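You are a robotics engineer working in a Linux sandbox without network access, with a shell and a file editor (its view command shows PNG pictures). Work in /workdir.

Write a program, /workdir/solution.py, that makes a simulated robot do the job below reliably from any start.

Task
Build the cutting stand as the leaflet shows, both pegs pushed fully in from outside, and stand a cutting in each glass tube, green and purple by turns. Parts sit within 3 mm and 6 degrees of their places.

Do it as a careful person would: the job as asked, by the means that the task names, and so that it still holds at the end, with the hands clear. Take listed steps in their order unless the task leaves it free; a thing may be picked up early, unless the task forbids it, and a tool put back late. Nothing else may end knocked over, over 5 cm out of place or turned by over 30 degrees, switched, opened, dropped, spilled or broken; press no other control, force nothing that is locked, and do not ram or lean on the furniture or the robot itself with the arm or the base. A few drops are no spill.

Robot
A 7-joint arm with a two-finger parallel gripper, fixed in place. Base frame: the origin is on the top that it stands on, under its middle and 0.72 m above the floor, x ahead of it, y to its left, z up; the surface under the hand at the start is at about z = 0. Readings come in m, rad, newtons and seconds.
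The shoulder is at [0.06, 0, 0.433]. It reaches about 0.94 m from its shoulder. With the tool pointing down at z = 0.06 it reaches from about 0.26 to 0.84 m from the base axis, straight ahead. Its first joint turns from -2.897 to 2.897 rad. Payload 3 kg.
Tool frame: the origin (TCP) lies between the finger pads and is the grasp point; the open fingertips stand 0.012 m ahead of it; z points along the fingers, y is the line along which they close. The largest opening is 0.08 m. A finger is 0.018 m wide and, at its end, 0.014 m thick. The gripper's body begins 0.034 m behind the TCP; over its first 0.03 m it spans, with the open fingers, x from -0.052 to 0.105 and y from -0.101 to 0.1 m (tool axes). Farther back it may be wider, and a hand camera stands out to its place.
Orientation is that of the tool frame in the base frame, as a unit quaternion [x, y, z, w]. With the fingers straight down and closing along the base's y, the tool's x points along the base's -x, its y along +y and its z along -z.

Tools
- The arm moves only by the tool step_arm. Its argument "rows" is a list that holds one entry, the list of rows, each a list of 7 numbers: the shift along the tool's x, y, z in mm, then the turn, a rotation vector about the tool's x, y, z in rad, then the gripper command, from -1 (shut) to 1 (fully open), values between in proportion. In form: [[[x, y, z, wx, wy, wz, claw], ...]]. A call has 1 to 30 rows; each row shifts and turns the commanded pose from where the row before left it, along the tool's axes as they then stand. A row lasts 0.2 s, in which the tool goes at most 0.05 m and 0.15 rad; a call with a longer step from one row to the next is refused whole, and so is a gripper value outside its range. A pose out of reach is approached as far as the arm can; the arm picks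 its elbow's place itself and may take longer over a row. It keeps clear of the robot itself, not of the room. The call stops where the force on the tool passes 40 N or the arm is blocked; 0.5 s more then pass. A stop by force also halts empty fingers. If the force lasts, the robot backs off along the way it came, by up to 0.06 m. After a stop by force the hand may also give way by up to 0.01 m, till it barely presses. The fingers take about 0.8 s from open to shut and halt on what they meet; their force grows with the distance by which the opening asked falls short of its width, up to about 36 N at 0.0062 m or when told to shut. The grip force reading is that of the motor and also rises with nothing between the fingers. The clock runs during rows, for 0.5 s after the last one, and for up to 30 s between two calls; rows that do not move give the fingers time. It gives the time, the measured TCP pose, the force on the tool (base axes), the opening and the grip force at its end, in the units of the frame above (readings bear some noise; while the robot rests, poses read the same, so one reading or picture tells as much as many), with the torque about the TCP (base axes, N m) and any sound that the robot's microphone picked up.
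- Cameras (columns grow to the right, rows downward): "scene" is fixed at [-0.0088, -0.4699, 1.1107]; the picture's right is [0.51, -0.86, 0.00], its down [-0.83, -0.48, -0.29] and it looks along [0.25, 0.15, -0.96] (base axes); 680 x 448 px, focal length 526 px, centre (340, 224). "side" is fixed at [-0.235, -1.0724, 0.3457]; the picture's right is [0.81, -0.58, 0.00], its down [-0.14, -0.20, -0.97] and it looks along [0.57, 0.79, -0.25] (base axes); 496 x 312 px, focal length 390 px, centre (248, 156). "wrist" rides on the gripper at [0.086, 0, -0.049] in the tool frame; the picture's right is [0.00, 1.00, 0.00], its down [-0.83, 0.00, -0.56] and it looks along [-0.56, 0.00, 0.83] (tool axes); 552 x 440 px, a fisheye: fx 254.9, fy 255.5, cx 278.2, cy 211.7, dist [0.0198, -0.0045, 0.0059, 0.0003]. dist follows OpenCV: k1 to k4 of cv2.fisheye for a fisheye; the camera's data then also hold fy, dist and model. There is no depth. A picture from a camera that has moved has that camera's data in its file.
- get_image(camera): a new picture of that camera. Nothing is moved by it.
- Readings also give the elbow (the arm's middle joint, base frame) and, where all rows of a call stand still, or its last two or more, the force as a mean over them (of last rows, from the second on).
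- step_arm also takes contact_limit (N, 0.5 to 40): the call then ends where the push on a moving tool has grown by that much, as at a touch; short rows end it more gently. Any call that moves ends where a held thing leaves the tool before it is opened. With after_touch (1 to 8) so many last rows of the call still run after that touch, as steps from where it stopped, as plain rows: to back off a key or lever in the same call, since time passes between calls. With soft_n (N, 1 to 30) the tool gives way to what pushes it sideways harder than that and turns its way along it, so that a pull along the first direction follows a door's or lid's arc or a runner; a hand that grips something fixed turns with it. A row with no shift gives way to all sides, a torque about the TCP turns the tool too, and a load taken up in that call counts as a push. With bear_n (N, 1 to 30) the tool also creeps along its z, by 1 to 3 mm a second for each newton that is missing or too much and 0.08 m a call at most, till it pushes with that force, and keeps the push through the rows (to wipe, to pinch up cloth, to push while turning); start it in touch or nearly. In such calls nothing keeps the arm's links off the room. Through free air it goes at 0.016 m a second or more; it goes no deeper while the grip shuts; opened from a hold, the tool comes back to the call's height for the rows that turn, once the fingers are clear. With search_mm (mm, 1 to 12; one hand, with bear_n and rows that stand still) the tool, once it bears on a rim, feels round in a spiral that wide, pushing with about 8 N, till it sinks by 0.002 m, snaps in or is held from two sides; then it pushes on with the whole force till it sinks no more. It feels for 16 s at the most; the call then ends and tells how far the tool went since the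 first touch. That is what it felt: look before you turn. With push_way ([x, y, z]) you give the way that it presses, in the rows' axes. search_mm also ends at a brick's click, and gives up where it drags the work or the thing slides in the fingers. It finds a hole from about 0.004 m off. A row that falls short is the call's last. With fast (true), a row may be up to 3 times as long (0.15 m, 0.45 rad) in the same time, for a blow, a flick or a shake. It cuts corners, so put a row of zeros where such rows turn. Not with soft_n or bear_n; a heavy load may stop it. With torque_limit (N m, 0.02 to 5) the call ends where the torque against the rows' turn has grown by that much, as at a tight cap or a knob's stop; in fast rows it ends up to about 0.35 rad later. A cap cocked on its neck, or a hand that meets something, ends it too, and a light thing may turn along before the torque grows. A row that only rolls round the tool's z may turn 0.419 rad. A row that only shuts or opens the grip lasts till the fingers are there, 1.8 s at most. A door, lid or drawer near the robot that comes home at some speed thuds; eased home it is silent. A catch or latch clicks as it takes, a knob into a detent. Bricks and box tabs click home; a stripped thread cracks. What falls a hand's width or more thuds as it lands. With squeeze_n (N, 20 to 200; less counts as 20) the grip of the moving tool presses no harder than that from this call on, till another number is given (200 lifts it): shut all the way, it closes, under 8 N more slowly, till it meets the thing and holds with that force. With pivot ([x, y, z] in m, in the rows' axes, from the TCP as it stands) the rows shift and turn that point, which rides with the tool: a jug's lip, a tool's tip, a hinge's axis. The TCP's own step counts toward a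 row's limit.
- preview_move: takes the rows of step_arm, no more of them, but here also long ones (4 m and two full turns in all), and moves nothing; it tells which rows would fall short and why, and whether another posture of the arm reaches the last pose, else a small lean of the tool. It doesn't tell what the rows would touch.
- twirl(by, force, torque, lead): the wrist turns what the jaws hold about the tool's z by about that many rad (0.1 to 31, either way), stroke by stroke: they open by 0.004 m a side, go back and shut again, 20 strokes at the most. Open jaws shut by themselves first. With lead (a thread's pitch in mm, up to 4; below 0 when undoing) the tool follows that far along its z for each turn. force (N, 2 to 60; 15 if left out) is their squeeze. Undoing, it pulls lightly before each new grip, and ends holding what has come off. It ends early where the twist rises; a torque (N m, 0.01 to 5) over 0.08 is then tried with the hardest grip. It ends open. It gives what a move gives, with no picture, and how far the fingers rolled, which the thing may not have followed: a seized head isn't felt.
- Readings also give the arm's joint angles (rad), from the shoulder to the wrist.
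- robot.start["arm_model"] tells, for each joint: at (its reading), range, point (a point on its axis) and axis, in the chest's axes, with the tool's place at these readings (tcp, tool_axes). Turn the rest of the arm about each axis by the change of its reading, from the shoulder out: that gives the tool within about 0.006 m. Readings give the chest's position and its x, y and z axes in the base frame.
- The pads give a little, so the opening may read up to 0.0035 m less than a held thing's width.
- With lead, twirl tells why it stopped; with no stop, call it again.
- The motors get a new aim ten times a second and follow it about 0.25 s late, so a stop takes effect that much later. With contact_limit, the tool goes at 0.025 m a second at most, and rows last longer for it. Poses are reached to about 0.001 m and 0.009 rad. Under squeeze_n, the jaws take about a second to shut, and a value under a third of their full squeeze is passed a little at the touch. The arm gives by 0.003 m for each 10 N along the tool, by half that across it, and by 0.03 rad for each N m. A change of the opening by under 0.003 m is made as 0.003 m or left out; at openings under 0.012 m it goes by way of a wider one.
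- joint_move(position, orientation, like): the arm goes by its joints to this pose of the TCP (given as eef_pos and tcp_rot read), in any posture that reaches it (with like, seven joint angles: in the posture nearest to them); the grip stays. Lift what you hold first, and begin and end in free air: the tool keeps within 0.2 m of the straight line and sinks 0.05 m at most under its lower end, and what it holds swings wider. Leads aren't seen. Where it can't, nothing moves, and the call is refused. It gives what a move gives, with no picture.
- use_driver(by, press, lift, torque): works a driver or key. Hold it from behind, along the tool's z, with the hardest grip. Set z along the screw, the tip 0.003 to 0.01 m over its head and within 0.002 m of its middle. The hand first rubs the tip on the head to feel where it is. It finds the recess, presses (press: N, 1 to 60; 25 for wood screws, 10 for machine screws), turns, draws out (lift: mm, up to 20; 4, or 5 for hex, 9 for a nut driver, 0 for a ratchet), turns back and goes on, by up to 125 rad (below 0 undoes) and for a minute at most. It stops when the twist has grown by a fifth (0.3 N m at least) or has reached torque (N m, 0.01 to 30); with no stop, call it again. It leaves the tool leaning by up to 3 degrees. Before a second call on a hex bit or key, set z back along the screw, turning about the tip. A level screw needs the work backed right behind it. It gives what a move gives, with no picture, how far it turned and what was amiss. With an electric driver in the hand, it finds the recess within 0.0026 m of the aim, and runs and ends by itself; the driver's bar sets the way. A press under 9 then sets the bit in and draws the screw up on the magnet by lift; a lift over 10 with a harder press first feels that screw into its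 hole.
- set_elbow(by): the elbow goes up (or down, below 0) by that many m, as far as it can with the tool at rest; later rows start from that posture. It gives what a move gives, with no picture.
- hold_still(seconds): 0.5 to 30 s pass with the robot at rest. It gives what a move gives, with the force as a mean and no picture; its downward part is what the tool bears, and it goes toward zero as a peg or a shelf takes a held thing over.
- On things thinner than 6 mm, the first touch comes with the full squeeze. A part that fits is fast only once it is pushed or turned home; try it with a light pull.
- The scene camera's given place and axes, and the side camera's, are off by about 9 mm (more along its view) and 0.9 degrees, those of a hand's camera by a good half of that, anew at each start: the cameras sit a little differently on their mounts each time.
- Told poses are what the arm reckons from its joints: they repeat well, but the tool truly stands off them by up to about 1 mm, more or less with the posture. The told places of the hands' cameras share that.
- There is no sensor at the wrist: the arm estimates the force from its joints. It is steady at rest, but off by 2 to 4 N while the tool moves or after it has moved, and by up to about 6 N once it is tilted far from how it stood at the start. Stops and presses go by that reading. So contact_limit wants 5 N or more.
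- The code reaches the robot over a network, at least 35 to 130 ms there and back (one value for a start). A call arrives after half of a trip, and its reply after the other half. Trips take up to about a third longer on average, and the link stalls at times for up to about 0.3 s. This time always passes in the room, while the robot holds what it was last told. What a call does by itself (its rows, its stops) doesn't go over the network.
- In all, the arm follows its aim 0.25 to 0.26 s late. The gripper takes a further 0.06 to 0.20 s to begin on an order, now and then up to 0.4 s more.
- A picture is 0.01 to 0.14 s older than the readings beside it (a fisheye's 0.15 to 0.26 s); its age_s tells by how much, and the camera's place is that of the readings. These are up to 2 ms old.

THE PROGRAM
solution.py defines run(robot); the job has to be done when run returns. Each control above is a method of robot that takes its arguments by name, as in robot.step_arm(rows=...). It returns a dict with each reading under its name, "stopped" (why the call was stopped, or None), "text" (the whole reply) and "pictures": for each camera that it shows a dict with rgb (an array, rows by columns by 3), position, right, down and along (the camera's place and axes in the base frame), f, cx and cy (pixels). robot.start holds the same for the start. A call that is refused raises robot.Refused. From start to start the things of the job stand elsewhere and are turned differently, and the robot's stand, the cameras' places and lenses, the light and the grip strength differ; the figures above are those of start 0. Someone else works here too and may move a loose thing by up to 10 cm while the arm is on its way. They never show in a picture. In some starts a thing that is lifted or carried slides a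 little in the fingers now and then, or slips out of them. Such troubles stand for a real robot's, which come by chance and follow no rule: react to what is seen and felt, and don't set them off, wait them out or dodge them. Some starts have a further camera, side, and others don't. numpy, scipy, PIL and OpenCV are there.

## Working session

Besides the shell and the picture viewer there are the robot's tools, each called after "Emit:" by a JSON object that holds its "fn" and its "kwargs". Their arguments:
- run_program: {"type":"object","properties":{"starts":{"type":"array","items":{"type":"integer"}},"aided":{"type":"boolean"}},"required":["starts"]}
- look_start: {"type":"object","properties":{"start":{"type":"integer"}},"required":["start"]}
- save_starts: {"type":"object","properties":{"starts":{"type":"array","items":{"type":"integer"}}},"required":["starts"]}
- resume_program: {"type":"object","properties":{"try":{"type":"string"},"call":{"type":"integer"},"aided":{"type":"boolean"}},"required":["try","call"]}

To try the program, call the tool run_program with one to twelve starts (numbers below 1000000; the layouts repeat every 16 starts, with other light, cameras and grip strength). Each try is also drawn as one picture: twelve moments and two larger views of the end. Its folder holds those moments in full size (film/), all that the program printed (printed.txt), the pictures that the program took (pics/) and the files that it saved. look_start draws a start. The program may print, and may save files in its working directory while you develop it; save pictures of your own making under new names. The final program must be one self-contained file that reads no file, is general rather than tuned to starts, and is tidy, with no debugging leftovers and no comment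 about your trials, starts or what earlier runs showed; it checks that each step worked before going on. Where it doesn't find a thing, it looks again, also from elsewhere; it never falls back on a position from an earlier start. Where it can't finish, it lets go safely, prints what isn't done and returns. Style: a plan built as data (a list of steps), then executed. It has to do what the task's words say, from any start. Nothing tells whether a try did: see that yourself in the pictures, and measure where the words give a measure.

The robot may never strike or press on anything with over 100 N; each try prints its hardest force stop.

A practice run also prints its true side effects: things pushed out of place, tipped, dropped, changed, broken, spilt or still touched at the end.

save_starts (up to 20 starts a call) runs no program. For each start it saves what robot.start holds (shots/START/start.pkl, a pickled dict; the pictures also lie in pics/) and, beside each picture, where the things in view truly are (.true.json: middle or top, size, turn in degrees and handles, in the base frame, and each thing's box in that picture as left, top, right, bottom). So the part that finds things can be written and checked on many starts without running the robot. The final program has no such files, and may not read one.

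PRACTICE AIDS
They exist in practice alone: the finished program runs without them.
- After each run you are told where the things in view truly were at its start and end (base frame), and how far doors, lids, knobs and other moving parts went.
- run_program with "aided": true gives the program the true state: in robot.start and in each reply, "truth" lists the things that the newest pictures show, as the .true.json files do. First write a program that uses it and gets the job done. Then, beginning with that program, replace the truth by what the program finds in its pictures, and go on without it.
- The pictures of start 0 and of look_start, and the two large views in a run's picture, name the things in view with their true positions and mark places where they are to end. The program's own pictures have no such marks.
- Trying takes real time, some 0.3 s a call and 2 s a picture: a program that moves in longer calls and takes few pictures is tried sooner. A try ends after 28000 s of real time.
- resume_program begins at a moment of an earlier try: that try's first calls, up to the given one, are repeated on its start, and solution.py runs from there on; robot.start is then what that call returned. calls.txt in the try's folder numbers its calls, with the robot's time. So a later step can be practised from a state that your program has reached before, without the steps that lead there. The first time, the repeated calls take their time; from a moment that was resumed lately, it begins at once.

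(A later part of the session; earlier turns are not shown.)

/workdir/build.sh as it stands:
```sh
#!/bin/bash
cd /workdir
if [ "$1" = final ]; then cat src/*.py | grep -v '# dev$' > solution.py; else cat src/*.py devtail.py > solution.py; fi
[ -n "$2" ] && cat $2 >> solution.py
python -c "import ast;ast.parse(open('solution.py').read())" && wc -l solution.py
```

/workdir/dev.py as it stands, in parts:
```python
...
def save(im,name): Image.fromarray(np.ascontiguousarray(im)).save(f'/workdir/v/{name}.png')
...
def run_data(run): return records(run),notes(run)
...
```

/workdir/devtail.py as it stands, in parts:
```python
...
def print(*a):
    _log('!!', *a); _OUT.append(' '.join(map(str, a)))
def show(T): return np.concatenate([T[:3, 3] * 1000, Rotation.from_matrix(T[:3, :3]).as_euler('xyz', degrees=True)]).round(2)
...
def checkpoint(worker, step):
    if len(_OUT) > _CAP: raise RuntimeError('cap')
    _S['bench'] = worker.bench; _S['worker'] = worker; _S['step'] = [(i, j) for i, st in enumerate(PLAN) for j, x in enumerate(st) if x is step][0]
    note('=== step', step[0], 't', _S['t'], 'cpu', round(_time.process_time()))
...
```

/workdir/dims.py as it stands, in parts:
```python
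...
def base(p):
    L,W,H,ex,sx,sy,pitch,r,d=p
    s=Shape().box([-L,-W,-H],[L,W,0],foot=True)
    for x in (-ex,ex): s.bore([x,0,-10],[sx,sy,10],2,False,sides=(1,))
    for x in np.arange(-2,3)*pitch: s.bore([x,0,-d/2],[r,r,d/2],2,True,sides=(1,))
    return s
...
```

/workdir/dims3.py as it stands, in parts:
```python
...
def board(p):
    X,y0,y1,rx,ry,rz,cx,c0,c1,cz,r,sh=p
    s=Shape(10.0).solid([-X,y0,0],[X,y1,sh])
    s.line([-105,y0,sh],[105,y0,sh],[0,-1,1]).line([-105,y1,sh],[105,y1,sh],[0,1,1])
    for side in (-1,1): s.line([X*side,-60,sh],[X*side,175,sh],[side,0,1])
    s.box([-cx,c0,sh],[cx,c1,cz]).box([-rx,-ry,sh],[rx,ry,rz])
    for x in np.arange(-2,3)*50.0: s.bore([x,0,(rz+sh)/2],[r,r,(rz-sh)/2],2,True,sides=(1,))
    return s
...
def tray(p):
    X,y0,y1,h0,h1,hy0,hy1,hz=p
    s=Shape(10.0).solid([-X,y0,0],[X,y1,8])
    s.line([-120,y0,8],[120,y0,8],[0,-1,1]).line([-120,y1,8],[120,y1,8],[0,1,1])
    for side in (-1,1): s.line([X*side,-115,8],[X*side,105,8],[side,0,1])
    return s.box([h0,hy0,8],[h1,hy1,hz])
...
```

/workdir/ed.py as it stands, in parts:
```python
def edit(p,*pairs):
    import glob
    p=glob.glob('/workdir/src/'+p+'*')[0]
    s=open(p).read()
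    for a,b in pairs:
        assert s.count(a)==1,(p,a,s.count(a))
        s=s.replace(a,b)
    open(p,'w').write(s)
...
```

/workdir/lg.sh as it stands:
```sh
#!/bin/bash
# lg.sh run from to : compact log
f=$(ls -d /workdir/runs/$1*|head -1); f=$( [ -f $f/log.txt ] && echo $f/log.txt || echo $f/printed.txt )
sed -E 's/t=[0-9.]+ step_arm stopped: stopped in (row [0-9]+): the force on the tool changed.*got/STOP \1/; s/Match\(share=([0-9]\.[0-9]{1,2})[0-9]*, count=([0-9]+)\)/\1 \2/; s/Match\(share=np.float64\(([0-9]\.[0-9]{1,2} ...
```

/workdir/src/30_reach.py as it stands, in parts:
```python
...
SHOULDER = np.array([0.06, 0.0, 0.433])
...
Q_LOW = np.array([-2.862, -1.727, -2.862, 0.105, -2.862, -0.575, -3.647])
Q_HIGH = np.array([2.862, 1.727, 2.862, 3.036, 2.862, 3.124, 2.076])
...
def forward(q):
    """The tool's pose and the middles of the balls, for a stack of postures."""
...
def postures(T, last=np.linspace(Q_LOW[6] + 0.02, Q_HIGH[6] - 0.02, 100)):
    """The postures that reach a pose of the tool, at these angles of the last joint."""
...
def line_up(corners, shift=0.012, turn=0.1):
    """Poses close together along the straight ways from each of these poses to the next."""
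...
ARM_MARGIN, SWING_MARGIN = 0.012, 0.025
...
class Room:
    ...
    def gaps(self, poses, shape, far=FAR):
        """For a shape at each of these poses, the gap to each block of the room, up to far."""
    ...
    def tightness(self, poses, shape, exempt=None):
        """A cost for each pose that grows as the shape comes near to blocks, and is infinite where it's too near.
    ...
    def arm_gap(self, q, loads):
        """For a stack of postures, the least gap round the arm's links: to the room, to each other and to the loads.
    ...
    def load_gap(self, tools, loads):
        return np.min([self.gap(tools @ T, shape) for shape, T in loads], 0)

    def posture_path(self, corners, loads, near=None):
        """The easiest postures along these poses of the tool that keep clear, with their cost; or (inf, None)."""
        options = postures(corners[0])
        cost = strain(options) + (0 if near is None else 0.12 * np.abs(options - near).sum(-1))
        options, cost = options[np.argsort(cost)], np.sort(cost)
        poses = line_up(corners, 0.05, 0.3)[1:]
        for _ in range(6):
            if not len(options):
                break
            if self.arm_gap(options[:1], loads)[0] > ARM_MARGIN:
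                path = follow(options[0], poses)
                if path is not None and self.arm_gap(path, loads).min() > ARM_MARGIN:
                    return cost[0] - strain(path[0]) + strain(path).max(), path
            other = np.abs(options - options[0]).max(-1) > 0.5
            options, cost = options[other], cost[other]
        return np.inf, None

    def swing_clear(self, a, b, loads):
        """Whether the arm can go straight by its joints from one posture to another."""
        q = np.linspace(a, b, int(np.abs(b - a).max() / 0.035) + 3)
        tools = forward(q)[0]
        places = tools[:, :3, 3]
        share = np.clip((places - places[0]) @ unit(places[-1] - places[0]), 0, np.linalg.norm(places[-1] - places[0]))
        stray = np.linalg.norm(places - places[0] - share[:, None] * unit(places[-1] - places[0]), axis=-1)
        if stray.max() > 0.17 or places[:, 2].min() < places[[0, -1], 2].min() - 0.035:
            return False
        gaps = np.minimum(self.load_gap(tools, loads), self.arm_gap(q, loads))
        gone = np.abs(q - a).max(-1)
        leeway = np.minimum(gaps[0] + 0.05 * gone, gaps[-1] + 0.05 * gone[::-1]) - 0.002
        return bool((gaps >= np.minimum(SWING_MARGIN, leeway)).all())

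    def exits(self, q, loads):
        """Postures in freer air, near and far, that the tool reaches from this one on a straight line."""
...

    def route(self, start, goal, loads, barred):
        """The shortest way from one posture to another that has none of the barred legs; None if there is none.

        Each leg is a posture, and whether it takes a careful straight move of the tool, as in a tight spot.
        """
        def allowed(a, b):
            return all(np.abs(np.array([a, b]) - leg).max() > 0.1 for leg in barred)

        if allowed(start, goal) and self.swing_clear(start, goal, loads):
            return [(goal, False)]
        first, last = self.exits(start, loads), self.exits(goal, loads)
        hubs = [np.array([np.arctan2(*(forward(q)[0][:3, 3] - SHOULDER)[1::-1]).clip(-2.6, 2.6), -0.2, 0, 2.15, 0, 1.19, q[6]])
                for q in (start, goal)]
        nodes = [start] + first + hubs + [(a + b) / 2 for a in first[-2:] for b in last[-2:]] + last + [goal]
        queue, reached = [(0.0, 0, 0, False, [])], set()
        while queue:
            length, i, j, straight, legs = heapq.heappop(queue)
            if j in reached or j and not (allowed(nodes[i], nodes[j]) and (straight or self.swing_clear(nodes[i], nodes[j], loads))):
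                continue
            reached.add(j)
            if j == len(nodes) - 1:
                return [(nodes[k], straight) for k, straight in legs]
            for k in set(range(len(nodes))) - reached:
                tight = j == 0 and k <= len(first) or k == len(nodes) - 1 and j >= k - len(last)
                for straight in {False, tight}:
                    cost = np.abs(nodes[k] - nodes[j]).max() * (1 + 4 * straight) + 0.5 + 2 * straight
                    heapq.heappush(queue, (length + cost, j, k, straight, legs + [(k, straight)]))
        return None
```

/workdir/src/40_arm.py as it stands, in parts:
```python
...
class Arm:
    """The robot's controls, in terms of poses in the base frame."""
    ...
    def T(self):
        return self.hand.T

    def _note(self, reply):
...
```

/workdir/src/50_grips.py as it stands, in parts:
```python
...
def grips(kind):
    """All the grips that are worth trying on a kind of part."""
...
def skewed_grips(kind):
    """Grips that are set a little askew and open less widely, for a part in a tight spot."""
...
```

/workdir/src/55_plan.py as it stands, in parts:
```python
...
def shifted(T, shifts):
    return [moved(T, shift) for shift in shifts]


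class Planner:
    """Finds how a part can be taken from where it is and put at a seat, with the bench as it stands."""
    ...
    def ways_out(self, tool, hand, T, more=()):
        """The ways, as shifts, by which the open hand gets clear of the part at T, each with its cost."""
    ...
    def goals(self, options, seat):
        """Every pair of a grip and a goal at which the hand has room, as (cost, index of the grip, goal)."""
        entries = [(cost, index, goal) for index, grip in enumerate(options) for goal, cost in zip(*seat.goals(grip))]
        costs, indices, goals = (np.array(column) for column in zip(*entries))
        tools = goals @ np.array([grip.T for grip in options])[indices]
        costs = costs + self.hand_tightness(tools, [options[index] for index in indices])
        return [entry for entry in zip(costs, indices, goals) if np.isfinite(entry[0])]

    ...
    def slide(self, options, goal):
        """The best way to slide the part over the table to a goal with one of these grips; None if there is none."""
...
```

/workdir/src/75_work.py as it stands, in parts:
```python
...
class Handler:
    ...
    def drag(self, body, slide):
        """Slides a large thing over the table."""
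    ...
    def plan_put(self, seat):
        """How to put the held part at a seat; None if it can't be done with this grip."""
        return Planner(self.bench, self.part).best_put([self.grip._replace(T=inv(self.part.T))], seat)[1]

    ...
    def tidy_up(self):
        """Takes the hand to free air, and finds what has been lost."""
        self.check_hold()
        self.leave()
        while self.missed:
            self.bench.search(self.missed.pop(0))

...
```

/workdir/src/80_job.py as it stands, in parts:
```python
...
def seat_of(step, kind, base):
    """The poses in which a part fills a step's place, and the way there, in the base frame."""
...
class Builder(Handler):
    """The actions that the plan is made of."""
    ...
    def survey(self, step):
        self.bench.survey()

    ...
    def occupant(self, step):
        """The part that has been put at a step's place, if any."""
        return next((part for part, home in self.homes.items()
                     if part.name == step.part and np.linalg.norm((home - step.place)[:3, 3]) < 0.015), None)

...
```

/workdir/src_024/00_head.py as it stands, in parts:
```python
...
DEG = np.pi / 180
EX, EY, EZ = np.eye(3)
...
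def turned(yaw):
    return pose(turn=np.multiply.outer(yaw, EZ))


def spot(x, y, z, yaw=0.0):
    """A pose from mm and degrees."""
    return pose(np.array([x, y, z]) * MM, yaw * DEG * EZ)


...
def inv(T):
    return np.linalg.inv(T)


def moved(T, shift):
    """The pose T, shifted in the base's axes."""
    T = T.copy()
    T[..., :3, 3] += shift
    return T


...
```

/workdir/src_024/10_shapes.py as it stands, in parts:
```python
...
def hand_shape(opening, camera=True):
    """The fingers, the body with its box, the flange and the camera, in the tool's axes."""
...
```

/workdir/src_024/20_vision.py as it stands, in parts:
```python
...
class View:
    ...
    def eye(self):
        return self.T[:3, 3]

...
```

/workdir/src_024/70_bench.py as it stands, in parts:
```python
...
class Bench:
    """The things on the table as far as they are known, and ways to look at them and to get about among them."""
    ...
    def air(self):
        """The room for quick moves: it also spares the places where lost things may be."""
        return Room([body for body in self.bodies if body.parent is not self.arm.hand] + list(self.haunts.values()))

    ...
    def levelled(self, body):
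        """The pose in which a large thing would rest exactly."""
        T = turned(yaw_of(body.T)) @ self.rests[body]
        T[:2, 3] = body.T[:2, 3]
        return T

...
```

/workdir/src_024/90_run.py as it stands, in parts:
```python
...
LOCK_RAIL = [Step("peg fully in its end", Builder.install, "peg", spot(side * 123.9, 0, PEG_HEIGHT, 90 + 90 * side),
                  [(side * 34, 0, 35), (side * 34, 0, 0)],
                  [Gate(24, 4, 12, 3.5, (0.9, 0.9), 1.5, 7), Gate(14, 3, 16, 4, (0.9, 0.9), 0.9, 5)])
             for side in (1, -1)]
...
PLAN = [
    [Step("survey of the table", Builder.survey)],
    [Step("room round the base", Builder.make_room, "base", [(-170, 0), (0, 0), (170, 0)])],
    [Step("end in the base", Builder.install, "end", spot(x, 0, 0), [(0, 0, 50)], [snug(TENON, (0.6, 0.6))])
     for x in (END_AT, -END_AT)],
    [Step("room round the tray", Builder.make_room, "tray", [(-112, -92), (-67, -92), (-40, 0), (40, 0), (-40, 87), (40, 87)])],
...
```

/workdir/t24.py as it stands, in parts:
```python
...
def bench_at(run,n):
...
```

```bash
cd /workdir && cat > t47.py <<'E'
from t24 import *
for run,n,i,j in (('024_start7',302,7,0),('024_start8',451,7,3),('024_start8',471,7,3),('024_start8',201,6,0)):
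    w=bench_at(run,n); b=w.bench; a=w.arm
    st=PLAN[i][j]
    part=[x for x in b.bodies if x.parent is a.hand]
    print(run,n,'held',[p.name for p in part], 'q',a.q)
    if not part:
        # take the state from the next note
        L,N=run_data(run); m=[x[0] for x in N if x[0]>=n][0]
        w2=bench_at(run,m); w2.arm._note(L[n][2]); w=w2; b=w.bench; a=w.arm
    put=w.plan_put(seat_of(st,w.part.kind,b.base.T))
    print(' goal',put.q,show(forward(put.q)[0]),' from',show(a.T))
    room,loads=b.air(),b.loads()
    t=time.time(); r=room.route(a.q,put.q,loads,[]); print(' route',r,time.time()-t)
    for q in room.exits(a.q,loads): print('  exit',q)
    for q in room.exits(put.q,loads): print('  entry',q)
L,N=run_data('024_start8')
for n in range(200,207): print(n,L[n][0],L[n][1] if L[n][0]=='joint_move' else '', L[n][2] if isinstance(L[n][2],str) else L[n][2].get('joint angles'))
E
./py t47.py
```

```text
024_start7 302 held ['tube'] q [-1.555  0.147 -0.298  2.724 -2.548 -0.49   0.473]
 goal [ 0.293 -0.048  0.099  2.606 -0.036  0.845 -3.225] [412.35 140.89 255.08 179.82  15.03  28.76]  from [  87.2  -225.2   208.4  -179.99   15.07 -165.05]
 route None 0.05007505416870117
  exit [-1.537 -0.011 -0.455  2.792 -2.763 -0.56   0.548]
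  entry [ 0.259 -0.186  0.135  2.565 -0.009  1.022 -3.25 ]
  entry [ 0.242 -0.328  0.145  2.447  0.01   1.279 -3.275]
  entry [ 0.372 -0.392  0.021  2.223 -0.024  1.572 -3.25 ]
024_start8 451 held ['tube'] q [-1.482  0.272  0.209  2.508  0.08   0.11  -0.318]
 goal [ 0.177 -0.073 -0.217  2.781  2.579 -0.545 -0.929] [ 266.43 -102.98  254.43 -179.84   15.33   79.64]  from [ 214.9  -490.6   208.9   179.75   15.13  119.9 ]
 route None 0.05007290840148926
  exit [-1.514  0.106  0.248  2.515  0.13   0.267 -0.343]
  exit [-1.587 -0.205  0.306  2.59   0.259  0.502 -0.443]
  exit [-1.87  -0.297  0.556  2.316  0.305  0.842 -0.443]
024_start8 471 held ['tube'] q [-1.213  0.162  0.026  2.492 -0.056  0.749 -3.234]
 goal [ 0.182 -0.076 -0.228  2.783  2.574 -0.543 -0.929] [ 265.78 -104.35  254.47 -179.93   15.31   79.63]  from [ 212.3  -387.6   208.2  -179.83   15.1   -60.04]
 route None 0.042986392974853516
  exit [-1.357  0.062  0.177  2.427 -0.054  0.916 -3.234]
  exit [-1.399 -0.153  0.213  2.399 -0.003  1.152 -3.284]
  exit [-1.301 -0.595  0.214  2.564  0.099  1.426 -3.259]
024_start8 201 held [] q [-0.665  0.583  1.452  2.655 -1.03   0.691 -3.527]
 goal [ 0.791  1.309 -1.294  2.865  1.765  1.243 -0.068] [ 192.41 -265.64  147.74 -179.94    0.09   65.36]  from [290.3  324.9  217.2  179.71  -0.18 117.74]
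 route None 0.11393046379089355
  exit [-0.864  0.785  1.73   2.643 -1.016  0.963 -3.527]
  exit [-0.923  0.992  1.976  2.564 -0.933  1.286 -3.527]
  exit [-0.87   1.075  2.181  2.378 -0.809  1.572 -3.527]
  entry [ 0.883  1.29  -1.539  2.912  1.535  1.289 -0.018]
  entry [ 1.025  1.177 -1.955  2.912  1.109  1.27   0.107]
  entry [ 0.918  1.363 -2.233  2.752  0.881  1.607  0.082]
200 step_arm  [-0.312, 0.492, 0.349, 2.752, -2.026, 0.18, -3.168]
201 joint_move {'position': [0.2901422295198507, 0.32480912980059706, 0.21751930974534767], 'like': [-0.6605696553932583, 0.5633443606346163, 1.4515440678090297, 2.6552629084944113, -1.0065221049822082, 0.6801835822813995, -3.5430000000000006], 'orientation': [0.5161984675912331, 0.8564677507815514, 0.001047371770699376, 0.0010183025223287827]} [-0.665, 0.583, 1.452, 2.655, -1.03, 0.691, -3.527]
202 joint_move {'position': [0.04591350038313635, -0.05886233771571361, 0.09832385398053411], 'like': [0.18232449158184372, 0.8703554314387705, -0.2519183598042737, 2.783846475406739, 0.05129054784805254, 0.9752476301469295, -1.7179747474747475], 'orientation': [-0.5056112715691773, 0.545036363145962, 0.45728125862516983, -0.4880434974682107]} it found no way there; nothing moved
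203 joint_move {'position': [0.16404906069840117, 0.12474994244405281, 0.07415171466362278], 'like': [-0.24133775420907816, 0.7266777157193852, 0.6000408200978631, 2.7194232377033694, -0.48935472607597374, 0.8331238150734648, -2.622487373737374], 'orientation': [0.876732699184618, 0.19511387758248586, -0.4329964540432718, 0.07605537286170858]} it found no way there; nothing moved
204 joint_move {'position': [0.2396960267252296, 0.22912273698231533, 0.1247436145082178], 'like': [-0.4531688771045391, 0.6548388578596926, 1.0260204100489316, 2.6872116188516846, -0.7596773630379869, 0.7620619075367323, -3.074743686868687], 'orientation': [0.7840361367460329, 0.5771932661649569, -0.22590737951596235, -0.03318321338291629]} [-0.461, 0.66, 1.031, 2.69, -0.77, 0.766, -3.063]
205 joint_move {'position': [0.16404906069840117, 0.12474994244405281, 0.07415171466362278], 'like': [-0.24133775420907816, 0.7266777157193852, 0.6000408200978631, 2.7194232377033694, -0.48935472607597374, 0.8331238150734648, -2.622487373737374], 'orientation': [0.876732699184618, 0.19511387758248586, -0.4329964540432718, 0.07605537286170858]} it found no way there; nothing moved
206 joint_move {'position': [0.5464401557633423, 0.08415518546549565, 0.48672141162640004], 'like': [0.17130651250255824, -0.2, 0.0, 2.15, 0.0, 1.19, -1.9622828282828282], 'orientation': [0.8756567666248475, -0.4829333214097856, 0.0006215444171660789, -0.0004978139890733958]} [0.168, -0.201, 0.003, 2.152, -0.002, 1.189, -1.962]
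```

```bash
cd /workdir && cat ed.py && python - <<'E'
from ed import edit,between
edit('30',('''    def posture_path(self''','''    def posture_gap(self, q, loads):
        return np.minimum(self.load_gap(forward(q)[0], loads), self.arm_gap(q, loads))

    def posture_path(self'''),
('''        tools = forward(q)[0]
        places = tools[:, :3, 3]
''','''        places = forward(q)[0][:, :3, 3]
'''),
('''        gaps = np.minimum(self.load_gap(tools, loads), self.arm_gap(q, loads))
        gone = np.abs(q - a).max(-1)
''','''        gaps, gone = self.posture_gap(q, loads), np.abs(q - a).max(-1)
'''))
s=open('src/30_reach.py').read()
i=s.index('    def route(self')
s=s[:i]+'''    def shortest(self, first, stops, last, loads, barred):
        """The shortest way by these stops from the first of the first postures to the last of the last; or None."""
        nodes, queue, reached = [*first, *stops, *last], [(0.0, 0, 0, False, [])], set()
        while queue:
            length, i, j, straight, legs = heapq.heappop(queue)
            if j in reached or any(np.abs(np.array([nodes[i], nodes[j]]) - leg).max() < 0.1 for leg in barred if j):
                continue
            if j and not straight and not self.swing_clear(nodes[i], nodes[j], loads):
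                continue
            reached.add(j)
            if j == len(nodes) - 1:
                return [(nodes[k], straight) for k, straight in legs]
            for k in set(range(len(nodes))) - reached:
                tight = j == 0 and k < len(first) or k == len(nodes) - 1 and j >= len(nodes) - len(last)
                for straight in {False, tight}:
                    cost = np.abs(nodes[k] - nodes[j]).max() * (1 + 4 * straight) + 0.5 + 2 * straight
                    heapq.heappush(queue, (length + cost, j, k, straight, legs + [(k, straight)]))
        return None

    def route(self, start, goal, loads, barred):
        """A short way from one posture to another that has none of the barred legs; None if there is none.

        Each leg is a posture, and whether it takes a careful straight move of the tool, as in a tight spot.
        """
        legs = self.shortest([start], [], [goal], loads, barred)
        if legs:
            return legs
        first, last = [start] + self.exits(start, loads), self.exits(goal, loads) + [goal]
        hubs = [np.array([np.arctan2(*(forward(q)[0][:3, 3] - SHOULDER)[1::-1]).clip(-2.6, 2.6), -0.2, 0, 2.15, 0, 1.19, q[6]])
                for q in (start, goal)]
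        known, draw = np.array(first + hubs + last), np.random.default_rng(len(barred))
        stops = np.array(hubs + [(a + b) / 2 for a in first[-2:] for b in last[-3:-1]])
        for count in (0, 80, 400):
            a, b = known[draw.integers(len(known), size=(2, count))]
            more = a + draw.uniform(size=(count, 1)) ** 2 * (b - a) + draw.normal(scale=0.3, size=(count, 7))
            stops = np.concatenate([stops, more.clip(Q_LOW + 0.1, Q_HIGH - 0.1)])
            legs = self.shortest(first, stops[self.posture_gap(stops, loads) >= SWING_MARGIN], last, loads, barred)
            if legs:
                return legs
        return None
'''
open('src/30_reach.py','w').write(s)
E
sed -i "s/^    t=time.time(); r=room.route.*/    t=time.time(); r=room.route(a.q,put.q,loads,[]); print(' route',time.time()-t)\n    for q,s_ in r or []: print('    ',q,s_,show(forward(q)[0]))/; /exit/d; /^L,N=run_data('024_start8')/,\$d" t47.py && ./py t47.py
```

```text
def edit(p,*pairs):
    import glob
    p=glob.glob('/workdir/src/'+p+'*')[0]
    s=open(p).read()
    for a,b in pairs:
        assert s.count(a)==1,(p,a,s.count(a))
        s=s.replace(a,b)
    open(p,'w').write(s)
def between(p,a,b,new):
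    import glob
    p=glob.glob('/workdir/src/'+p+'*')[0]
    s=open(p).read()
    assert s.count(a)==1,(p,a,s.count(a))
    i=s.index(a); j=s.index(b,i) if b else len(s)
    open(p,'w').write(s[:i]+new+s[j:])
024_start7 302 held ['tube'] q [-1.555  0.147 -0.298  2.724 -2.548 -0.49   0.473]
 goal [ 0.293 -0.048  0.099  2.606 -0.036  0.845 -3.225] [412.35 140.89 255.08 179.82  15.03  28.76]  from [  87.2  -225.2   208.4  -179.99   15.07 -165.05]
 route 0.5472409725189209
     [-1.537 -0.011 -0.455  2.792 -2.763 -0.56   0.548] True [  50.83 -189.22  238.85  179.94   15.02 -165.11]
     [-1.816  0.215 -0.328  2.615 -2.762 -0.459  0.824] False [ -29.53 -228.63  194.65  176.46    7.44  169.74]
     [-0.591 -0.123 -0.138  2.473 -1.286  0.541 -1.389] False [ 433.36 -372.21  381.37  175.85  -44.24  -79.37]
     [ 0.542 -0.361  0.151  2.232  0.069  1.039 -2.886] False [ 430.69  321.5   539.85 -175.94  -12.51   22.86]
     [ 0.293 -0.048  0.099  2.606 -0.036  0.845 -3.225] False [412.35 140.89 255.08 179.82  15.03  28.76]
024_start8 451 held ['tube'] q [-1.482  0.272  0.209  2.508  0.08   0.11  -0.318]
 goal [ 0.177 -0.073 -0.217  2.781  2.579 -0.545 -0.929] [ 266.43 -102.98  254.43 -179.84   15.33   79.64]  from [ 214.9  -490.6   208.9   179.75   15.13  119.9 ]
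 route 0.28342199325561523
     [-0.2   -0.428 -0.748  2.491  1.647 -0.475 -0.54 ] False [ 192.58 -473.18  466.73  132.76   20.29   34.19]
     [ 0.177 -0.073 -0.217  2.781  2.579 -0.545 -0.929] False [ 266.43 -102.98  254.43 -179.84   15.33   79.64]
024_start8 471 held ['tube'] q [-1.213  0.162  0.026  2.492 -0.056  0.749 -3.234]
 goal [ 0.182 -0.076 -0.228  2.783  2.574 -0.543 -0.929] [ 265.78 -104.35  254.47 -179.93   15.31   79.63]  from [ 212.3  -387.6   208.2  -179.83   15.1   -60.04]
 route 0.2130293846130371
     [-1.413 -0.371  0.192  2.345  0.28   0.709 -2.993] False [ 256.37 -482.35  533.87 -164.44  -23.06  -91.27]
     [ 0.182 -0.076 -0.228  2.783  2.574 -0.543 -0.929] False [ 265.78 -104.35  254.47 -179.93   15.31   79.63]
024_start8 201 held [] q [-0.665  0.583  1.452  2.655 -1.03   0.691 -3.527]
 goal [ 0.791  1.309 -1.294  2.865  1.765  1.243 -0.068] [ 192.41 -265.64  147.74 -179.94    0.09   65.36]  from [290.3  324.9  217.2  179.71  -0.18 117.74]
 route 0.6297962665557861
     [-0.67   0.963  1.359  2.243 -0.923  1.894 -2.559] False [385.95 147.77 240.57 160.79  46.88  36.95]
     [-1.533 -0.358  0.355  2.688 -0.118  1.018 -1.174] False [ 159.05 -330.87  329.11  171.88  -16.19 -176.81]
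     [-0.041  0.544 -1.147  2.634  0.43   1.67   0.436] False [ 126.5  -151.27  233.71 -115.29  -41.62   24.44]
     [ 0.852  1.05  -1.8    2.936  1.225  1.483 -0.475] False [ 190.   -207.89  234.29  170.23  -19.3    90.7 ]
     [ 0.791  1.309 -1.294  2.865  1.765  1.243 -0.068] False [ 192.41 -265.64  147.74 -179.94    0.09   65.36]
```

```bash
cd /workdir && ./lg.sh 024_start0 0 420 | grep -v 'candidate\|land\|gate\|before\|inside\|held' | cut -c1-200 | awk '/room round/ || p {p=1; print}' | grep -v 'stand 0\.[6-9]' | head -100
```

```text
[27] === step room round the base t 59.6 cpu 37
[31] drag base 0.90 190 [211.37 -215.03 22.54 -0.33 0. -61.11] [254.41 -215.07 22. 0. 0. -85.03]
[33] width 0.0125 squeeze 36.1 off [-0.17 0.18 0. 0.08 0.14 0.07]
[42] search base True [254.34 -214.38 22. 0. 0. -84.95]
[42] === step end in the base t 97.3 cpu 38
[42] take end True 0.3 [0. 0. 86. 180. 0. 90.]
[45] recognise end 0.89 66 [-0.44 -0.4 -0.42 0.07 0.15 -0.57]
[47] width 0.0119 squeeze 35.6 off [0.01 -0.31 0.1 -0.11 -0.04 -0.16]
 [62] STOP row 2 touch F=[0.5, -1.3, 1.1]
 [70] STOP row 2 touch F=[0.2, 0.1, -0.6]
 [78] STOP row 2 touch F=[-0.3, -0.7, -1.1]
[90] home [0.51 0.04 -0.33]
[93] sight end 0.88 66 [-0.13 0.04 -0.02 -0.03 0.14 0.42]
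[93] === step end in the base t 160.2 cpu 42
[93] take end True 0.9 [0. 0. 86. 180. 30. -90.]
[96] recognise end 0.75 65 [-0.16 -0.11 -0.01 0.32 -0.25 -0.2]
[98] width 0.0119 squeeze 35.9 off [0.03 0.32 0.25 -0.15 0.13 -0.01]
 [109] STOP row 2 touch F=[0.6, 0.9, -2.5]
 [121] STOP row 4 touch F=[1.0, 1.0, -2.2]
[123] home [0.14 -0.28 0.41]
[126] sight end 0.76 64 [-0. 0.1 0.01 -0.03 -0.14 0.39]
[126] === step room round the tray t 205.7 cpu 44
[129] drag tray 0.90 502 [298.06 136.4 0.73 -0.09 0.01 -0.24] [339.51 136.65 0. 0. 0. 23.83]
[131] width 0.0399 squeeze 35.9 off [0.21 0.5 0.31 0.03 0.06 -0.]
[140] search tray True [339.12 136.63 0. 0. 0. 23.54]
[140] === step lower rail on the ends t 234.5 cpu 47
[140] take lower rail True 1.1 [-16. 0. 6.03 180. -20. 180.]
[143] recognise lower rail 0.91 202 [0.68 -0.11 0.83 -0.12 0.01 -0.01]
[145] width 0.0558 squeeze 36.0 off [0.45 0.05 0.01 -0.09 -0.24 -0.18]
 [189] STOP row 5 touch F=[0.2, -1.9, 2.2]
[191] home [-0.1 0.36 1.07 -0.1 0.32 0.84]
[194] sight lower rail 0.81 157 [0.17 0.19 0.13 -0.04 -0.01 -0.06]
[194] === step top rail on the ends t 298.7 cpu 54
[194] take top rail True 0.7 [-16. 0. 6.03 180. -20. 180.]
[197] recognise top rail 0.99 191 [0.7 -0.2 0.85 -0.14 -0.01 -0.]
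[199] width 0.0558 squeeze 35.8 off [0.11 -0.27 0.11 -0.04 0.02 -0.16]
 [212] STOP row 3 touch F=[0.1, -1.6, -1.0]
 [217] STOP row 3 touch F=[-0.1, -1.8, -1.8]
[235] home [-1.05 -0.16 0.31 -1.05 0.51 0.71]
[238] sight top rail 0.98 160 [-0.24 0.1 0.04 -0. 0.01 -0.02]
[238] === step peg fully in its end t 358.2 cpu 63
[238] take peg True 3.4 [-14.5 0. 6.8 180. 0. 180.]
[244] recognise peg 0.93 28 [0.07 0.4 -0.23 -0.04 -0.03 0.02]
[246] width 0.0132 squeeze 35.9 off [-0.32 -0.26 0.46 0.05 -0.03 0.15]
[280] sight peg 0.47 23 [-0.22 0.31 -0.07 0.8 0.03 -0.07]
[283] sight peg 0.55 44 [-3.1 0.41 -0.26 -0.05 -0.25 0.04]
[283] peg out 3.100753702267811
[294] sight peg 0.67 21 [-1.2 0.09 -0. 0.92 -0.17 -0.18]
[294] peg out 1.1955213447090163
[294] === step peg fully in its end t 443.2 cpu 72
[294] take peg False 3.7 [-11.5 0. 6.8 180. 0. 180.]
[299] recognise peg 0.96 27 [-0.59 0.37 0.48 0. -0.02 -0.1]
[301] width 0.0132 squeeze 35.3 off [-0.22 -0.19 -0.33 -0.09 0.08 0.18]
[318] search peg True [-16.66 -539.94 7.6 -0.69 0.25 0.09]
[318] take peg False 2.4 [-11.5 0. 6.8 180. 0. 180.]
[321] recognise peg 0.96 26 [-0.54 0.14 0.6 -0.02 -0.06 0.05]
[323] width 0.0132 squeeze 35.8 off [-0.17 0.03 -0.16 -0.25 0.04 0.25]
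[337] search peg True [-16.33 -539.59 7.76 2.72 1.08 -1.08]
[337] take peg False 2.6 [-11.5 0. 6.8 180. 0. 180.]
[340] recognise peg 0.86 27 [-0.35 -0.08 0.07 -0.06 -0.03 0.41]
[342] width 0.0132 squeeze 35.5 off [0.13 -0.16 0.13 0.15 -0.09 -0.02]
[356] search peg True [-31.74 -539.92 8.93 0.55 0.62 179.22]
[356] take peg False 2.1 [-11.5 0. 6.8 180. 0. 180.]
[359] recognise peg 0.97 26 [0.34 0.06 -0.06 -0.06 -0.05 0.15]
[361] width 0.0132 squeeze 35.8 off [-0.16 -0.15 0.18 0.16 -0.11 -0.06]
[375] search peg True [-31.77 -539.57 8.11 -1.1 0.26 -179.23]
[375] take peg False 2.3 [-11.5 0. 6.8 180. 0. 0.]
[378] recognise peg 0.88 38 [1. -0.51 0.11 0.03 -0.08 -0.53]
[380] width 0.0132 squeeze 36.1 off [0.1 0.05 0.36 0.05 -0.05 -0.1]
 [386] STOP row 8: the force on the tool passed its limit at 40 N (the readings are from after the stop); the commanded pose is now the measured one F=[1.2, -0.5, -1.1]
[394] search peg True [-30.72 -543.19 7.8 1.59 -0.54 -150.21]
[394] take peg False 2.5 [-11.5 0. 6.8 180. 0. 0.]
[397] recognise peg 0.84 38 [1.06 -0.95 0.42 -0.05 0.18 0.]
[399] width 0.0132 squeeze 36.5 off [-0.36 0.46 -0.39 0.21 -0.25 0.01]
[413] search peg True [-30.54 -544.24 7.09 0.27 -0.32 -149.77]
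[413] take peg False 2.5 [-11.5 0. 6.8 180. 0. 0.]
[416] recognise peg 0.82 38 [0.32 -0.82 0.35 -0.03 0.1 -0.3]
[418] width 0.0132 squeeze 36.4 off [-0.16 0.38 0.09 0. 0.21 0.13]
```

```bash
cd /workdir && cat > t48.py <<'E'
from t24 import *
w=bench_at('024_start0',294); b=w.bench; a=w.arm
print(show(b.base.T),show(b.tray.T),show(b.board.T),show(b.leaflet.T))
peg=[p for p in b.parts if p.name=='peg' and p not in w.homes][0]
for st in LOCK_RAIL:
    print(w.occupant(st) is not None, show(b.base.T@st.place))
st=[s for s in LOCK_RAIL if w.occupant(s) is None][0]
seat=seat_of(st,'peg',b.base.T)
P_=Planner(b,peg)
for name,G in (('usual',grips('peg')),('skew',skewed_grips('peg')[:1500])):
    gs=P_.goals(G,seat); print(name,len(G),len(gs))
    why=collections.Counter()
    for cost,index,goal in sorted(gs,key=lambda e:e[0])[:400]:
        grip=G[index]; tool=goal@grip.T; shape=peg.shape; way=seat.way
        loads = [(hand_shape(grip.width), np.eye(4)), (shape, inv(grip.T))]
        poses = line_up(shifted(tool, way + [0 * EZ]), 0.008)
        t1=P_.room.tightness(poses, loads[0][0]).max()
        if not np.isfinite(t1):
            g=P_.room.gaps(poses,loads[0][0]).min(0); why['hand '+str(set(P_.room.kinds[g<P_.room.least]))]+=1; continue
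        outs=list(P_.ways_out(tool, hand_shape(grip.opening), goal))
        if not outs: why['no way out']+=1; continue
        o=postures(moved(tool,way[0]))
        if not len(o): why['no ik']+=1; continue
        e,q=P_.room.posture_path(shifted(tool, way + [0 * EZ] + outs[0][1]), loads)
        why['ok' if q is not None else 'posture']+=1
        if q is not None and why['ok']<5: print('  ok',show(grip.T),round(cost,1),round(e,1),q[0])
    print(why)
L,N=run_data('024_start0')
for n in range(381,389): print(n,L[n][0],{k:v for k,v in L[n][1].items() if k!='rows'}, L[n][2] if isinstance(L[n][2],str) else (L[n][2].get('joint angles'),L[n][2].get('eef_pos'),L[n][2].get('force')))
E
./py t48.py | cut -c1-330
```

```text
[ 254.19 -202.64   23.14    0.09   -0.05  -84.95] [339.12 136.63   0.     0.     0.    23.54] [ 215.41 -539.43    0.44    0.07   -0.06  -89.86] [ 438.37 -234.41    6.05  -30.5     0.22  -90.69]
True [ 264.96 -326.    107.55   -0.09    0.05   95.05]
False [243.13 -79.16 107.33   0.09  -0.05 -84.95]
usual 232 100
Counter({"hand {np.str_('end')}": 60, "hand {np.str_('mounting')}": 32, "hand {np.str_('end'), np.str_('mounting')}": 8})
skew 1500 391
  ok [-20.38  -1.52 -12.69  -2.46  23.47   7.89] 0.3 1.3 [ 0.184  0.372  0.44   2.942  1.906 -0.475 -2.766]
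  ok [-21.17 -12.13   1.89 -95.71  -9.41 -23.39] 0.3 1.5 [ 0.631  0.376  0.025  2.877  2.154 -0.372 -3.283]
  ok [-21.42  10.29  -2.71  81.72   7.34  27.39] 0.4 1.8 [ 0.629  0.454  0.02   2.798  2.257 -0.445 -3.34 ]
  ok [ -18.58    0.32   -9.58    4.93  -16.46 -178.56] 0.4 0.9 [ 0.555  0.291 -0.02   2.909  2.188 -0.258 -0.125]
Counter({"hand {np.str_('end')}": 176, 'ok': 104, "hand {np.str_('mounting')}": 41, "hand {np.str_('end'), np.str_('mounting')}": 34, "hand {np.str_('end'), np.str_('rail')}": 32, 'posture': 3, "hand {np.str_('end'), np.str_('rail'), np.str_('mounting')}": 1})
381 step_arm {'contact_limit': 10} ([-1.733, 0.822, 0.009, 2.075, -0.024, 0.264, -1.709], [-0.0215, -0.5387, 0.0267], [0.7, 0.0, -1.8])
382 step_arm {'contact_limit': 10} ([-1.737, 0.686, 0.014, 2.142, -0.024, 0.332, -1.71], [-0.0216, -0.539, 0.0768], [-0.1, 0.1, -1.4])
383 joint_move {'position': [-0.02164847257764675, -0.5383190537884943, 0.07404091279630351], 'like': [-1.7194832055520448, 0.6910071037105857, -0.0013503505587191293, 2.152520579328384, 0.005419649380947522, 0.2986550850663554, -2.24930303030303], 'orientation': [-0.25881901716628275, 0.9659257196769958, 0.00012151231978224506,
384 step_arm {} ([-1.731, 0.691, 0.007, 2.15, -0.012, 0.304, -2.231], [-0.022, -0.5381, 0.0741], [0.3, -0.6, -1.8])
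385 get_image {'camera': 'wrist'} (None, None, None)
386 step_arm {'contact_limit': 7} ([-1.731, 0.855, 0.007, 2.063, -0.024, 0.227, -2.231], [-0.0208, -0.5391, 0.0146], [1.2, -0.5, -1.1])
387 step_arm {} ([-1.731, 0.853, 0.007, 2.066, -0.024, 0.225, -2.231], [-0.0214, -0.5382, 0.0145], [0.4, -0.4, -1.8])
388 step_arm {'contact_limit': 10} ([-1.74, 0.689, 0.014, 2.15, -0.03, 0.305, -2.227], [-0.0215, -0.5387, 0.0745], [0.4, -0.7, -2.3])
```

```bash
cd /workdir && ls runs/ | tr '\n' ' ' | cut -c1-1500; echo; ls runs/024_start8*/ | head -20; cat runs/024_start8*/printed.txt | cut -c1-300; ./lg.sh 024_start8 0 60 | grep 'drag\|search\|step' | cut -c1-200; tail -3 runs/024_start8*/calls.txt | cut -c1-300
```

```text
002_start0 003_start7 004_start0 005_start0 005_start7 006_start1 006_start2 006_start3 006_start4 006_start5 006_start6 006_start8 007_start10 007_start11 007_start12 007_start13 007_start14 007_start15 007_start9 008_start14 008_start3 008_start5 008_start7 009_start14 010_start14 011_start14 012_start14 013_start4 013_start5 013_start7 013_start9 014_start9 015_start12 015_start14 015_start4 015_start9 016_start14 016_start20 016_start25 016_start30 016_start9 017_start1 017_start12 017_start14 017_start4 017_start5 017_start7 017_start9 018_start0 018_start12 018_start4 018_start8 018_start9 019_start8 020_start9 021_start1 021_start12 021_start5 021_start9 022_start1 022_start12 022_start5 023_start17 023_start21 023_start9 024_start0 024_start1 024_start14 024_start4 024_start5 024_start7 024_start8 024_start9 025_start13 025_start6 026_start13 026_start6 

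calls.txt
film
film.png
log.txt
notes.pkl
pics
printed.txt
rec.pkl
solution.py
10 messages; last: tube 4 in the stand: no free way for the arm | Not done: tube 4 in the stand; green cutting in tube 1; purple cutting in tube 2; green cu real 1226
[0] === step survey of the table t 0 cpu 1
[27] === step room round the base t 56.9 cpu 38
[32] drag base 0.90 192 [220.32 -108.5 21.99 0.1 0.03 -103.15] [263.04 -108.13 22. 0. 0. -115.14]
[43] search base True [263.91 -107.91 22. 0. 0. -115.09]
[43] === step end in the base t 99.7 cpu 40
470 813.8 s step_arm
471 815.2 s step_arm
472 818.5 s step_arm
```

```bash
cd /workdir && cat > x6.py <<'E'
def _run(robot):
    w = Builder(Bench(Arm(robot))); b = w.bench
    checkpoint(w, PLAN[0][0])
    b.survey()
    goal = moved(b.levelled(b.base) @ turned(-35 * DEG), [0.085, 0, 0])
    w.drag(b.base, Planner(b, b.base).slide(grips('base'), goal))
    w.tidy_up()
    print(show(b.base.T))
E
./build.sh dev x6.py
```

```text
2790 solution.py
```

Emit:
{"fn": "run_program", "kwargs": {"starts": [0]}}

```text
start 0: the program ran to its end; ended at 87 s after 42 calls; force stops 0; side effects: none; picture: runs/027_start0/film.png
truly, at the start (base frame, m): cutting stand base middle [0.212, -0.216, 0.011], turned -61.0 degrees; stand end middle [0.382, 0.046, 0.067], turned -90.0 degrees; cross peg middle [0.185, 0.048, 0.015], turned 119.0 degrees; stand end middle [0.302, 0.046, 0.067], turned -90.0 degrees; cross peg middle [0.23, 0.048, 0.015], turned 119.0 degrees; lower rail middle [0.298, 0.136, 0.02], turned 0.0 degrees; top rail middle [0.298, 0.223, 0.02], turned 0.0 degrees; glass tube middle [0.215, -0.44, 0.066], turned -90.0 degrees; mint cutting middle [0.332, -0.44, 0.086], turned -90.0 degrees; glass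 tube middle [0.215, -0.49, 0.066], turned -90.0 degrees; inch plant cutting middle [0.436, -0.568, 0.013], turned -71.0 degrees; glass tube middle [0.215, -0.54, 0.066], turned -90.0 degrees; mint cutting middle [0.332, -0.49, 0.086], turned -90.0 degrees; glass tube middle [0.215, -0.59, 0.066], turned -90.0 degrees; inch plant cutting middle [0.24, -0.696, 0.008], turned 79.0 degrees; glass tube middle [0.215, -0.64, 0.066], turned -90.0 degrees
truly, at the end (base frame, m): cutting stand base middle [0.297, -0.215, 0.011], turned -96.0 degrees; stand end middle [0.382, 0.046, 0.067], turned -90.0 degrees; cross peg middle [0.185, 0.048, 0.015], turned 119.0 degrees; stand end middle [0.302, 0.046, 0.067], turned -90.0 degrees; cross peg middle [0.23, 0.048, 0.015], turned 119.0 degrees; lower rail middle [0.298, 0.136, 0.02], turned 0.0 degrees; top rail middle [0.298, 0.223, 0.02], turned 0.0 degrees; glass tube middle [0.215, -0.44, 0.066], turned -90.0 degrees; mint cutting middle [0.332, -0.44, 0.086], turned -90.0 degrees; glass tube middle [0.215, -0.49, 0.066], turned -90.0 degrees; inch plant cutting middle [0.436, -0.568, 0.013], turned -71.0 degrees; glass tube middle [0.215, -0.54, 0.066], turned -90.0 degrees; mint cutting middle [0.332, -0.49, 0.086], turned -90.0 degrees; glass tube middle [0.215, -0.59, 0.066], turned -90.0 degrees; inch plant cutting middle [0.24, -0.696, 0.008], turned 79.0 degrees; glass tube middle [0.215, -0.64, 0.066], turned -90.0 degrees
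1 messages; last: [ 297.15 -214.48   22.      0.      0.    -95.8 ] real 99
```

```bash
cd /workdir && python -c "
from PIL import Image
im=Image.open('runs/027_start0/film.png'); print(im.size)
w,h=im.size
im.crop((0,int(h*0.6),w,h)).resize((1100,int(1100*h*0.4/w))).save('v/f.png')"
```

```text
(1280, 1000)
```

View /workdir/v/f.png

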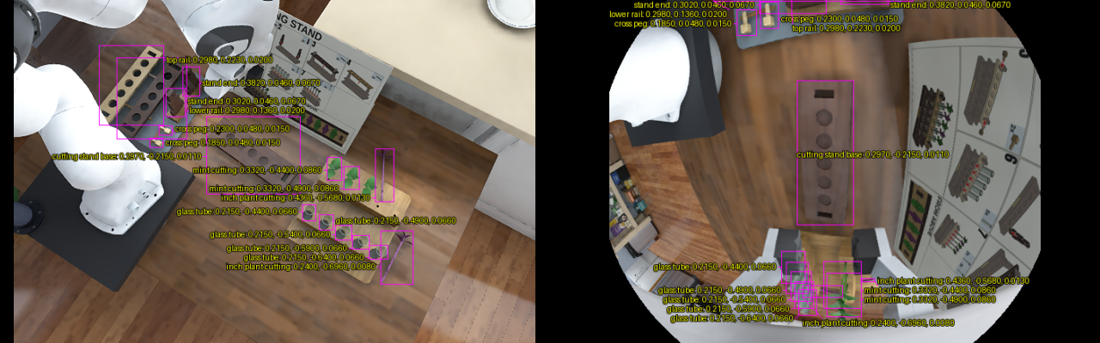

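```bash
cd /workdir && for r in runs/01[5-9]* runs/02[0-4]*; do f=$r/log.txt; [ -f $f ] || f=$r/printed.txt; echo "$(basename $r): $(grep -h "isn't where\|has moved\|slipped\|was lost\|wasn't caught" $f | sed 's/^!! //' | sort | uniq -c | tr -s ' ' | tr '\n' ';' | cut -c1-260)"; done | grep -v ': $'
```

```text
015_start12:  2 tube 1 in the stand: the tube isn't where it was; 2 tube 4 in the stand: the tube isn't where it was; 1 tube 5 in the stand: the tube isn't where it was;
015_start14:  1 green cutting in tube 3: the green cutting has moved; 1 green cutting in tube 5: the green cutting isn't where it was; 1 purple cutting in tube 4: the purple cutting isn't where it was;
015_start9:  1 green cutting in tube 3: the base isn't where it was; 1 purple cutting in tube 4: the green cutting slipped out of the fingers;
018_start12:  1 green cutting in tube 1: the green cutting has moved; 1 green cutting in tube 3: the green cutting slipped out of the fingers;
018_start8:  1 top rail on the ends: the top rail slipped out of the fingers;
018_start9:  1 purple cutting in tube 2: the purple cutting has moved;
024_start14:  1 top rail on the ends: the top rail slipped out of the fingers;
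024_start5:  1 green cutting in tube 3: the part in the hand was lost on the way; 1 purple cutting in tube 4: the purple cutting isn't where it was; 1 purple cutting in tube 4: the purple cutting slipped out of the fingers; 1 tube 5 in the stand: the tube isn't where it w
024_start8:  1 peg fully in its end: the base has moved;
024_start9:  1 green cutting in tube 5: the green cutting slipped out of the fingers; 1 green cutting in tube 5: the part in the hand was lost on the way;
```

```bash
cd /workdir && cat t14.py t42.py t41.py | cut -c1-220
```

```text
from dev import *
def setup(s):
    b,views=surveyed(s)
    if (b.base.T[:2,0]@b.base.T[:2,3])<0: b.base.T=b.base.T@turned(np.pi)
    for col,T in pickle.load(open(f'v/cut{s}.pkl','rb'))[:]:
        if sum(p.colour==col for p in b.parts)<(3 if col=='green' else 2):
            k=Body(col+' cutting',cutting_shape(),T,kind='cutting',colour=col); b.parts.append(k); b.bodies.append(k)
    return b
tl=lambda X:round(np.degrees(np.arccos(-X[2,2])))
def dry(b,quiet=False,upto=None):
    w=Builder(b)
    for step in [x for st in PLAN[:-1] for x in st if x.part]:
        t=time.time()
        if step.action is Builder.make_room:
            body=getattr(b,step.part); sl=Planner(b,body).elbow_room(b.levelled(body),step.place)
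            if sl: print('  ',step.text,show(inv(body.T)@sl.goal)[[0,1,5]],show(sl.grip.T),round(sl.cost,1),round(time.time()-t,1)); body.T=sl.goal
            continue
        if upto and step.part.endswith(upto): break
        loose=[p for p in b.parts if p.name==step.part and p not in w.homes]
        seat=seat_of(step,loose[0].kind,b.base.T); tag=''; put=None
        for k in range(3):
            try: r,direct=w.choose(loose,seat)
            except Trouble: r=None; break
            p=r.part
            if direct: put=Planner(b,p).best_put([r.grip],seat)[1]; break
            pl=Planner(b,p); pp=pl.best_put([r.grip],pl.parking())[1]; tag+=f'PARK({r.cost:.1f}) '; p.parent=None; p.T=pp.goal
        if not put: print('  ',step.text,tag,'NONE',round(time.time()-t,1)); p=loose[0]; p.parent=b.base; p.T=step.place; w.homes[p]=p.T; continue
        if tag or not quiet or r.cost>8: print('  ',step.text,tag,round(r.cost,1),'grip',(r.grip.T[:3,3]*1e3).round(),round(r.grip.width*1e3),'tilt',tl(p.at()@r.grip.T),tl(put.goal@r.grip.T),'cam',(put.goal@r.grip.T)[2,0
        p.parent=b.base; p.put(put.goal)
        if p.kind=='cutting': p.T[2,3]=-.001
        w.homes[p]=p.T
        if p.kind=='peg':
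            axis=unit(step.way[-1]); start=[.018*axis+h*EZ for h in (.035,0)]
            push,put=Planner(b,p).best_put(pushes(),Seat(lambda grip: ([b.base.T @ step.place], [0.0]), list(start @ b.base.T[:3, :3].T)))
            if not quiet or not put or put.cost>5: print('   press',put and (round(put.cost,1),tl(push.T),round(yaw_of(push.T)/DEG)))
if __name__=='__main__':
  for s in map(int,sys.argv[1:]):
    b=setup(s); print('start',s); dry(b)
from dev import *
import dev
def ends(p,changes,v):
    P=p.at(v.tool)@changes; z=np.arange(-7.5,8)*MM
    pts=np.outer(z,EZ)@P[:,:3,:3].transpose(0,2,1)+P[:,None,:3,3]; px=v.project(pts)
    return (sample(tint(v,p.colour),px)*np.sign(z)).sum(1)*v.inside(px).all(1)
for run in sys.argv[1:]:
    L,N=run_data(run); last=None
    for k,(n,tag,st) in enumerate(N):
        if tag.strip()!='held': continue
        _,B=state_at(run,n); p=[b for b in B if b.par=='hand']
        if not p or p[0].kind!='cutting': continue
        p=p[0]; v=view_at(run,n-1,st['mounts']); p.parent.T=v.tool; A=st['anchor']; g=Grip(*st['grip'])
        new=last is None or np.abs(A-last).max()>1e-9; last=A
        if new: print(); print(run[4:],n,p.name[0],'tilt',round(np.degrees(np.arccos(-A[2,2]))),'cam',round(-A[0,2],1),end=' | '); c=0
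        c+=1
        if c>2: continue
        pads=frame(g.T[2,3]*EZ,EZ,np.cross(A[1,:3],EZ)); p.T=A
        fit_cutting(p,[v],B,spread([.5,0.4,3],[0.7,.1,10]),pads); sag=(inv(A)@p.T)[2,3]*1e3
        p.T=moved(p.T,-sag*MM*p.T[:3,2])
        ang=np.arange(-25,25.1,.5); sc=ends(p,pads@pose(turn=np.outer(ang*DEG,EY))@inv(pads),v)
        zz=np.arange(-25,25.1,.5); s2=ends(p,pose(np.outer(zz*MM,EZ)),v)
        print('sag %.1f pivot %.1f (%.1f) or sag %.1f (%.1f)'%(sag,ang[sc.argmax()],sc.max(),zz[s2.argmax()],s2.max()),end=' | ')
from dev import *
run=sys.argv[1]; top=[]; bot=[]
L,N=run_data(run)
for n in map(int,sys.argv[2:]):
    _,B=state_at(run,n); st=[x for x in N if x[0]>=n][0][2]
    c=[b for b in B if b.par=='hand'][0]
    for k,out in((n-1,top),(n,bot)):
        v=view_at(run,k,st['mounts']); z=2 if out is top else 4
        im=cv2.resize(np.clip(v.rgb*min(2.5,110/np.median(v.rgb)),0,255).astype(np.uint8),None,fx=z,fy=z,interpolation=cv2.INTER_CUBIC)
        for T,col in((v.tool@c.T,(255,0,0)),(v.tool@st['anchor'],(0,255,255))):
            for u in (v.project(carry(T,np.concatenate([SPINE[::6],LEAVES[::4]])))+.5)*z-.5: cv2.circle(im,tuple(int(x*16) for x in u),18,col,-1,cv2.LINE_AA,4)
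        mid=(v.project(carry(v.tool@c.T,[0,0,.09 if out is top else .07]))*z).astype(int); h=250 if out is top else 150
        im=cv2.copyMakeBorder(im,h,h,150,150,cv2.BORDER_CONSTANT)
        im=np.ascontiguousarray(im[mid[1]:mid[1]+2*h,mid[0]:mid[0]+300][::-1,::-1]); cv2.putText(im,str(n),(8,25),0,.8,(255,255,0),2); out.append(im)
save(np.vstack([np.hstack(top),np.hstack(bot)]),'ov')
```

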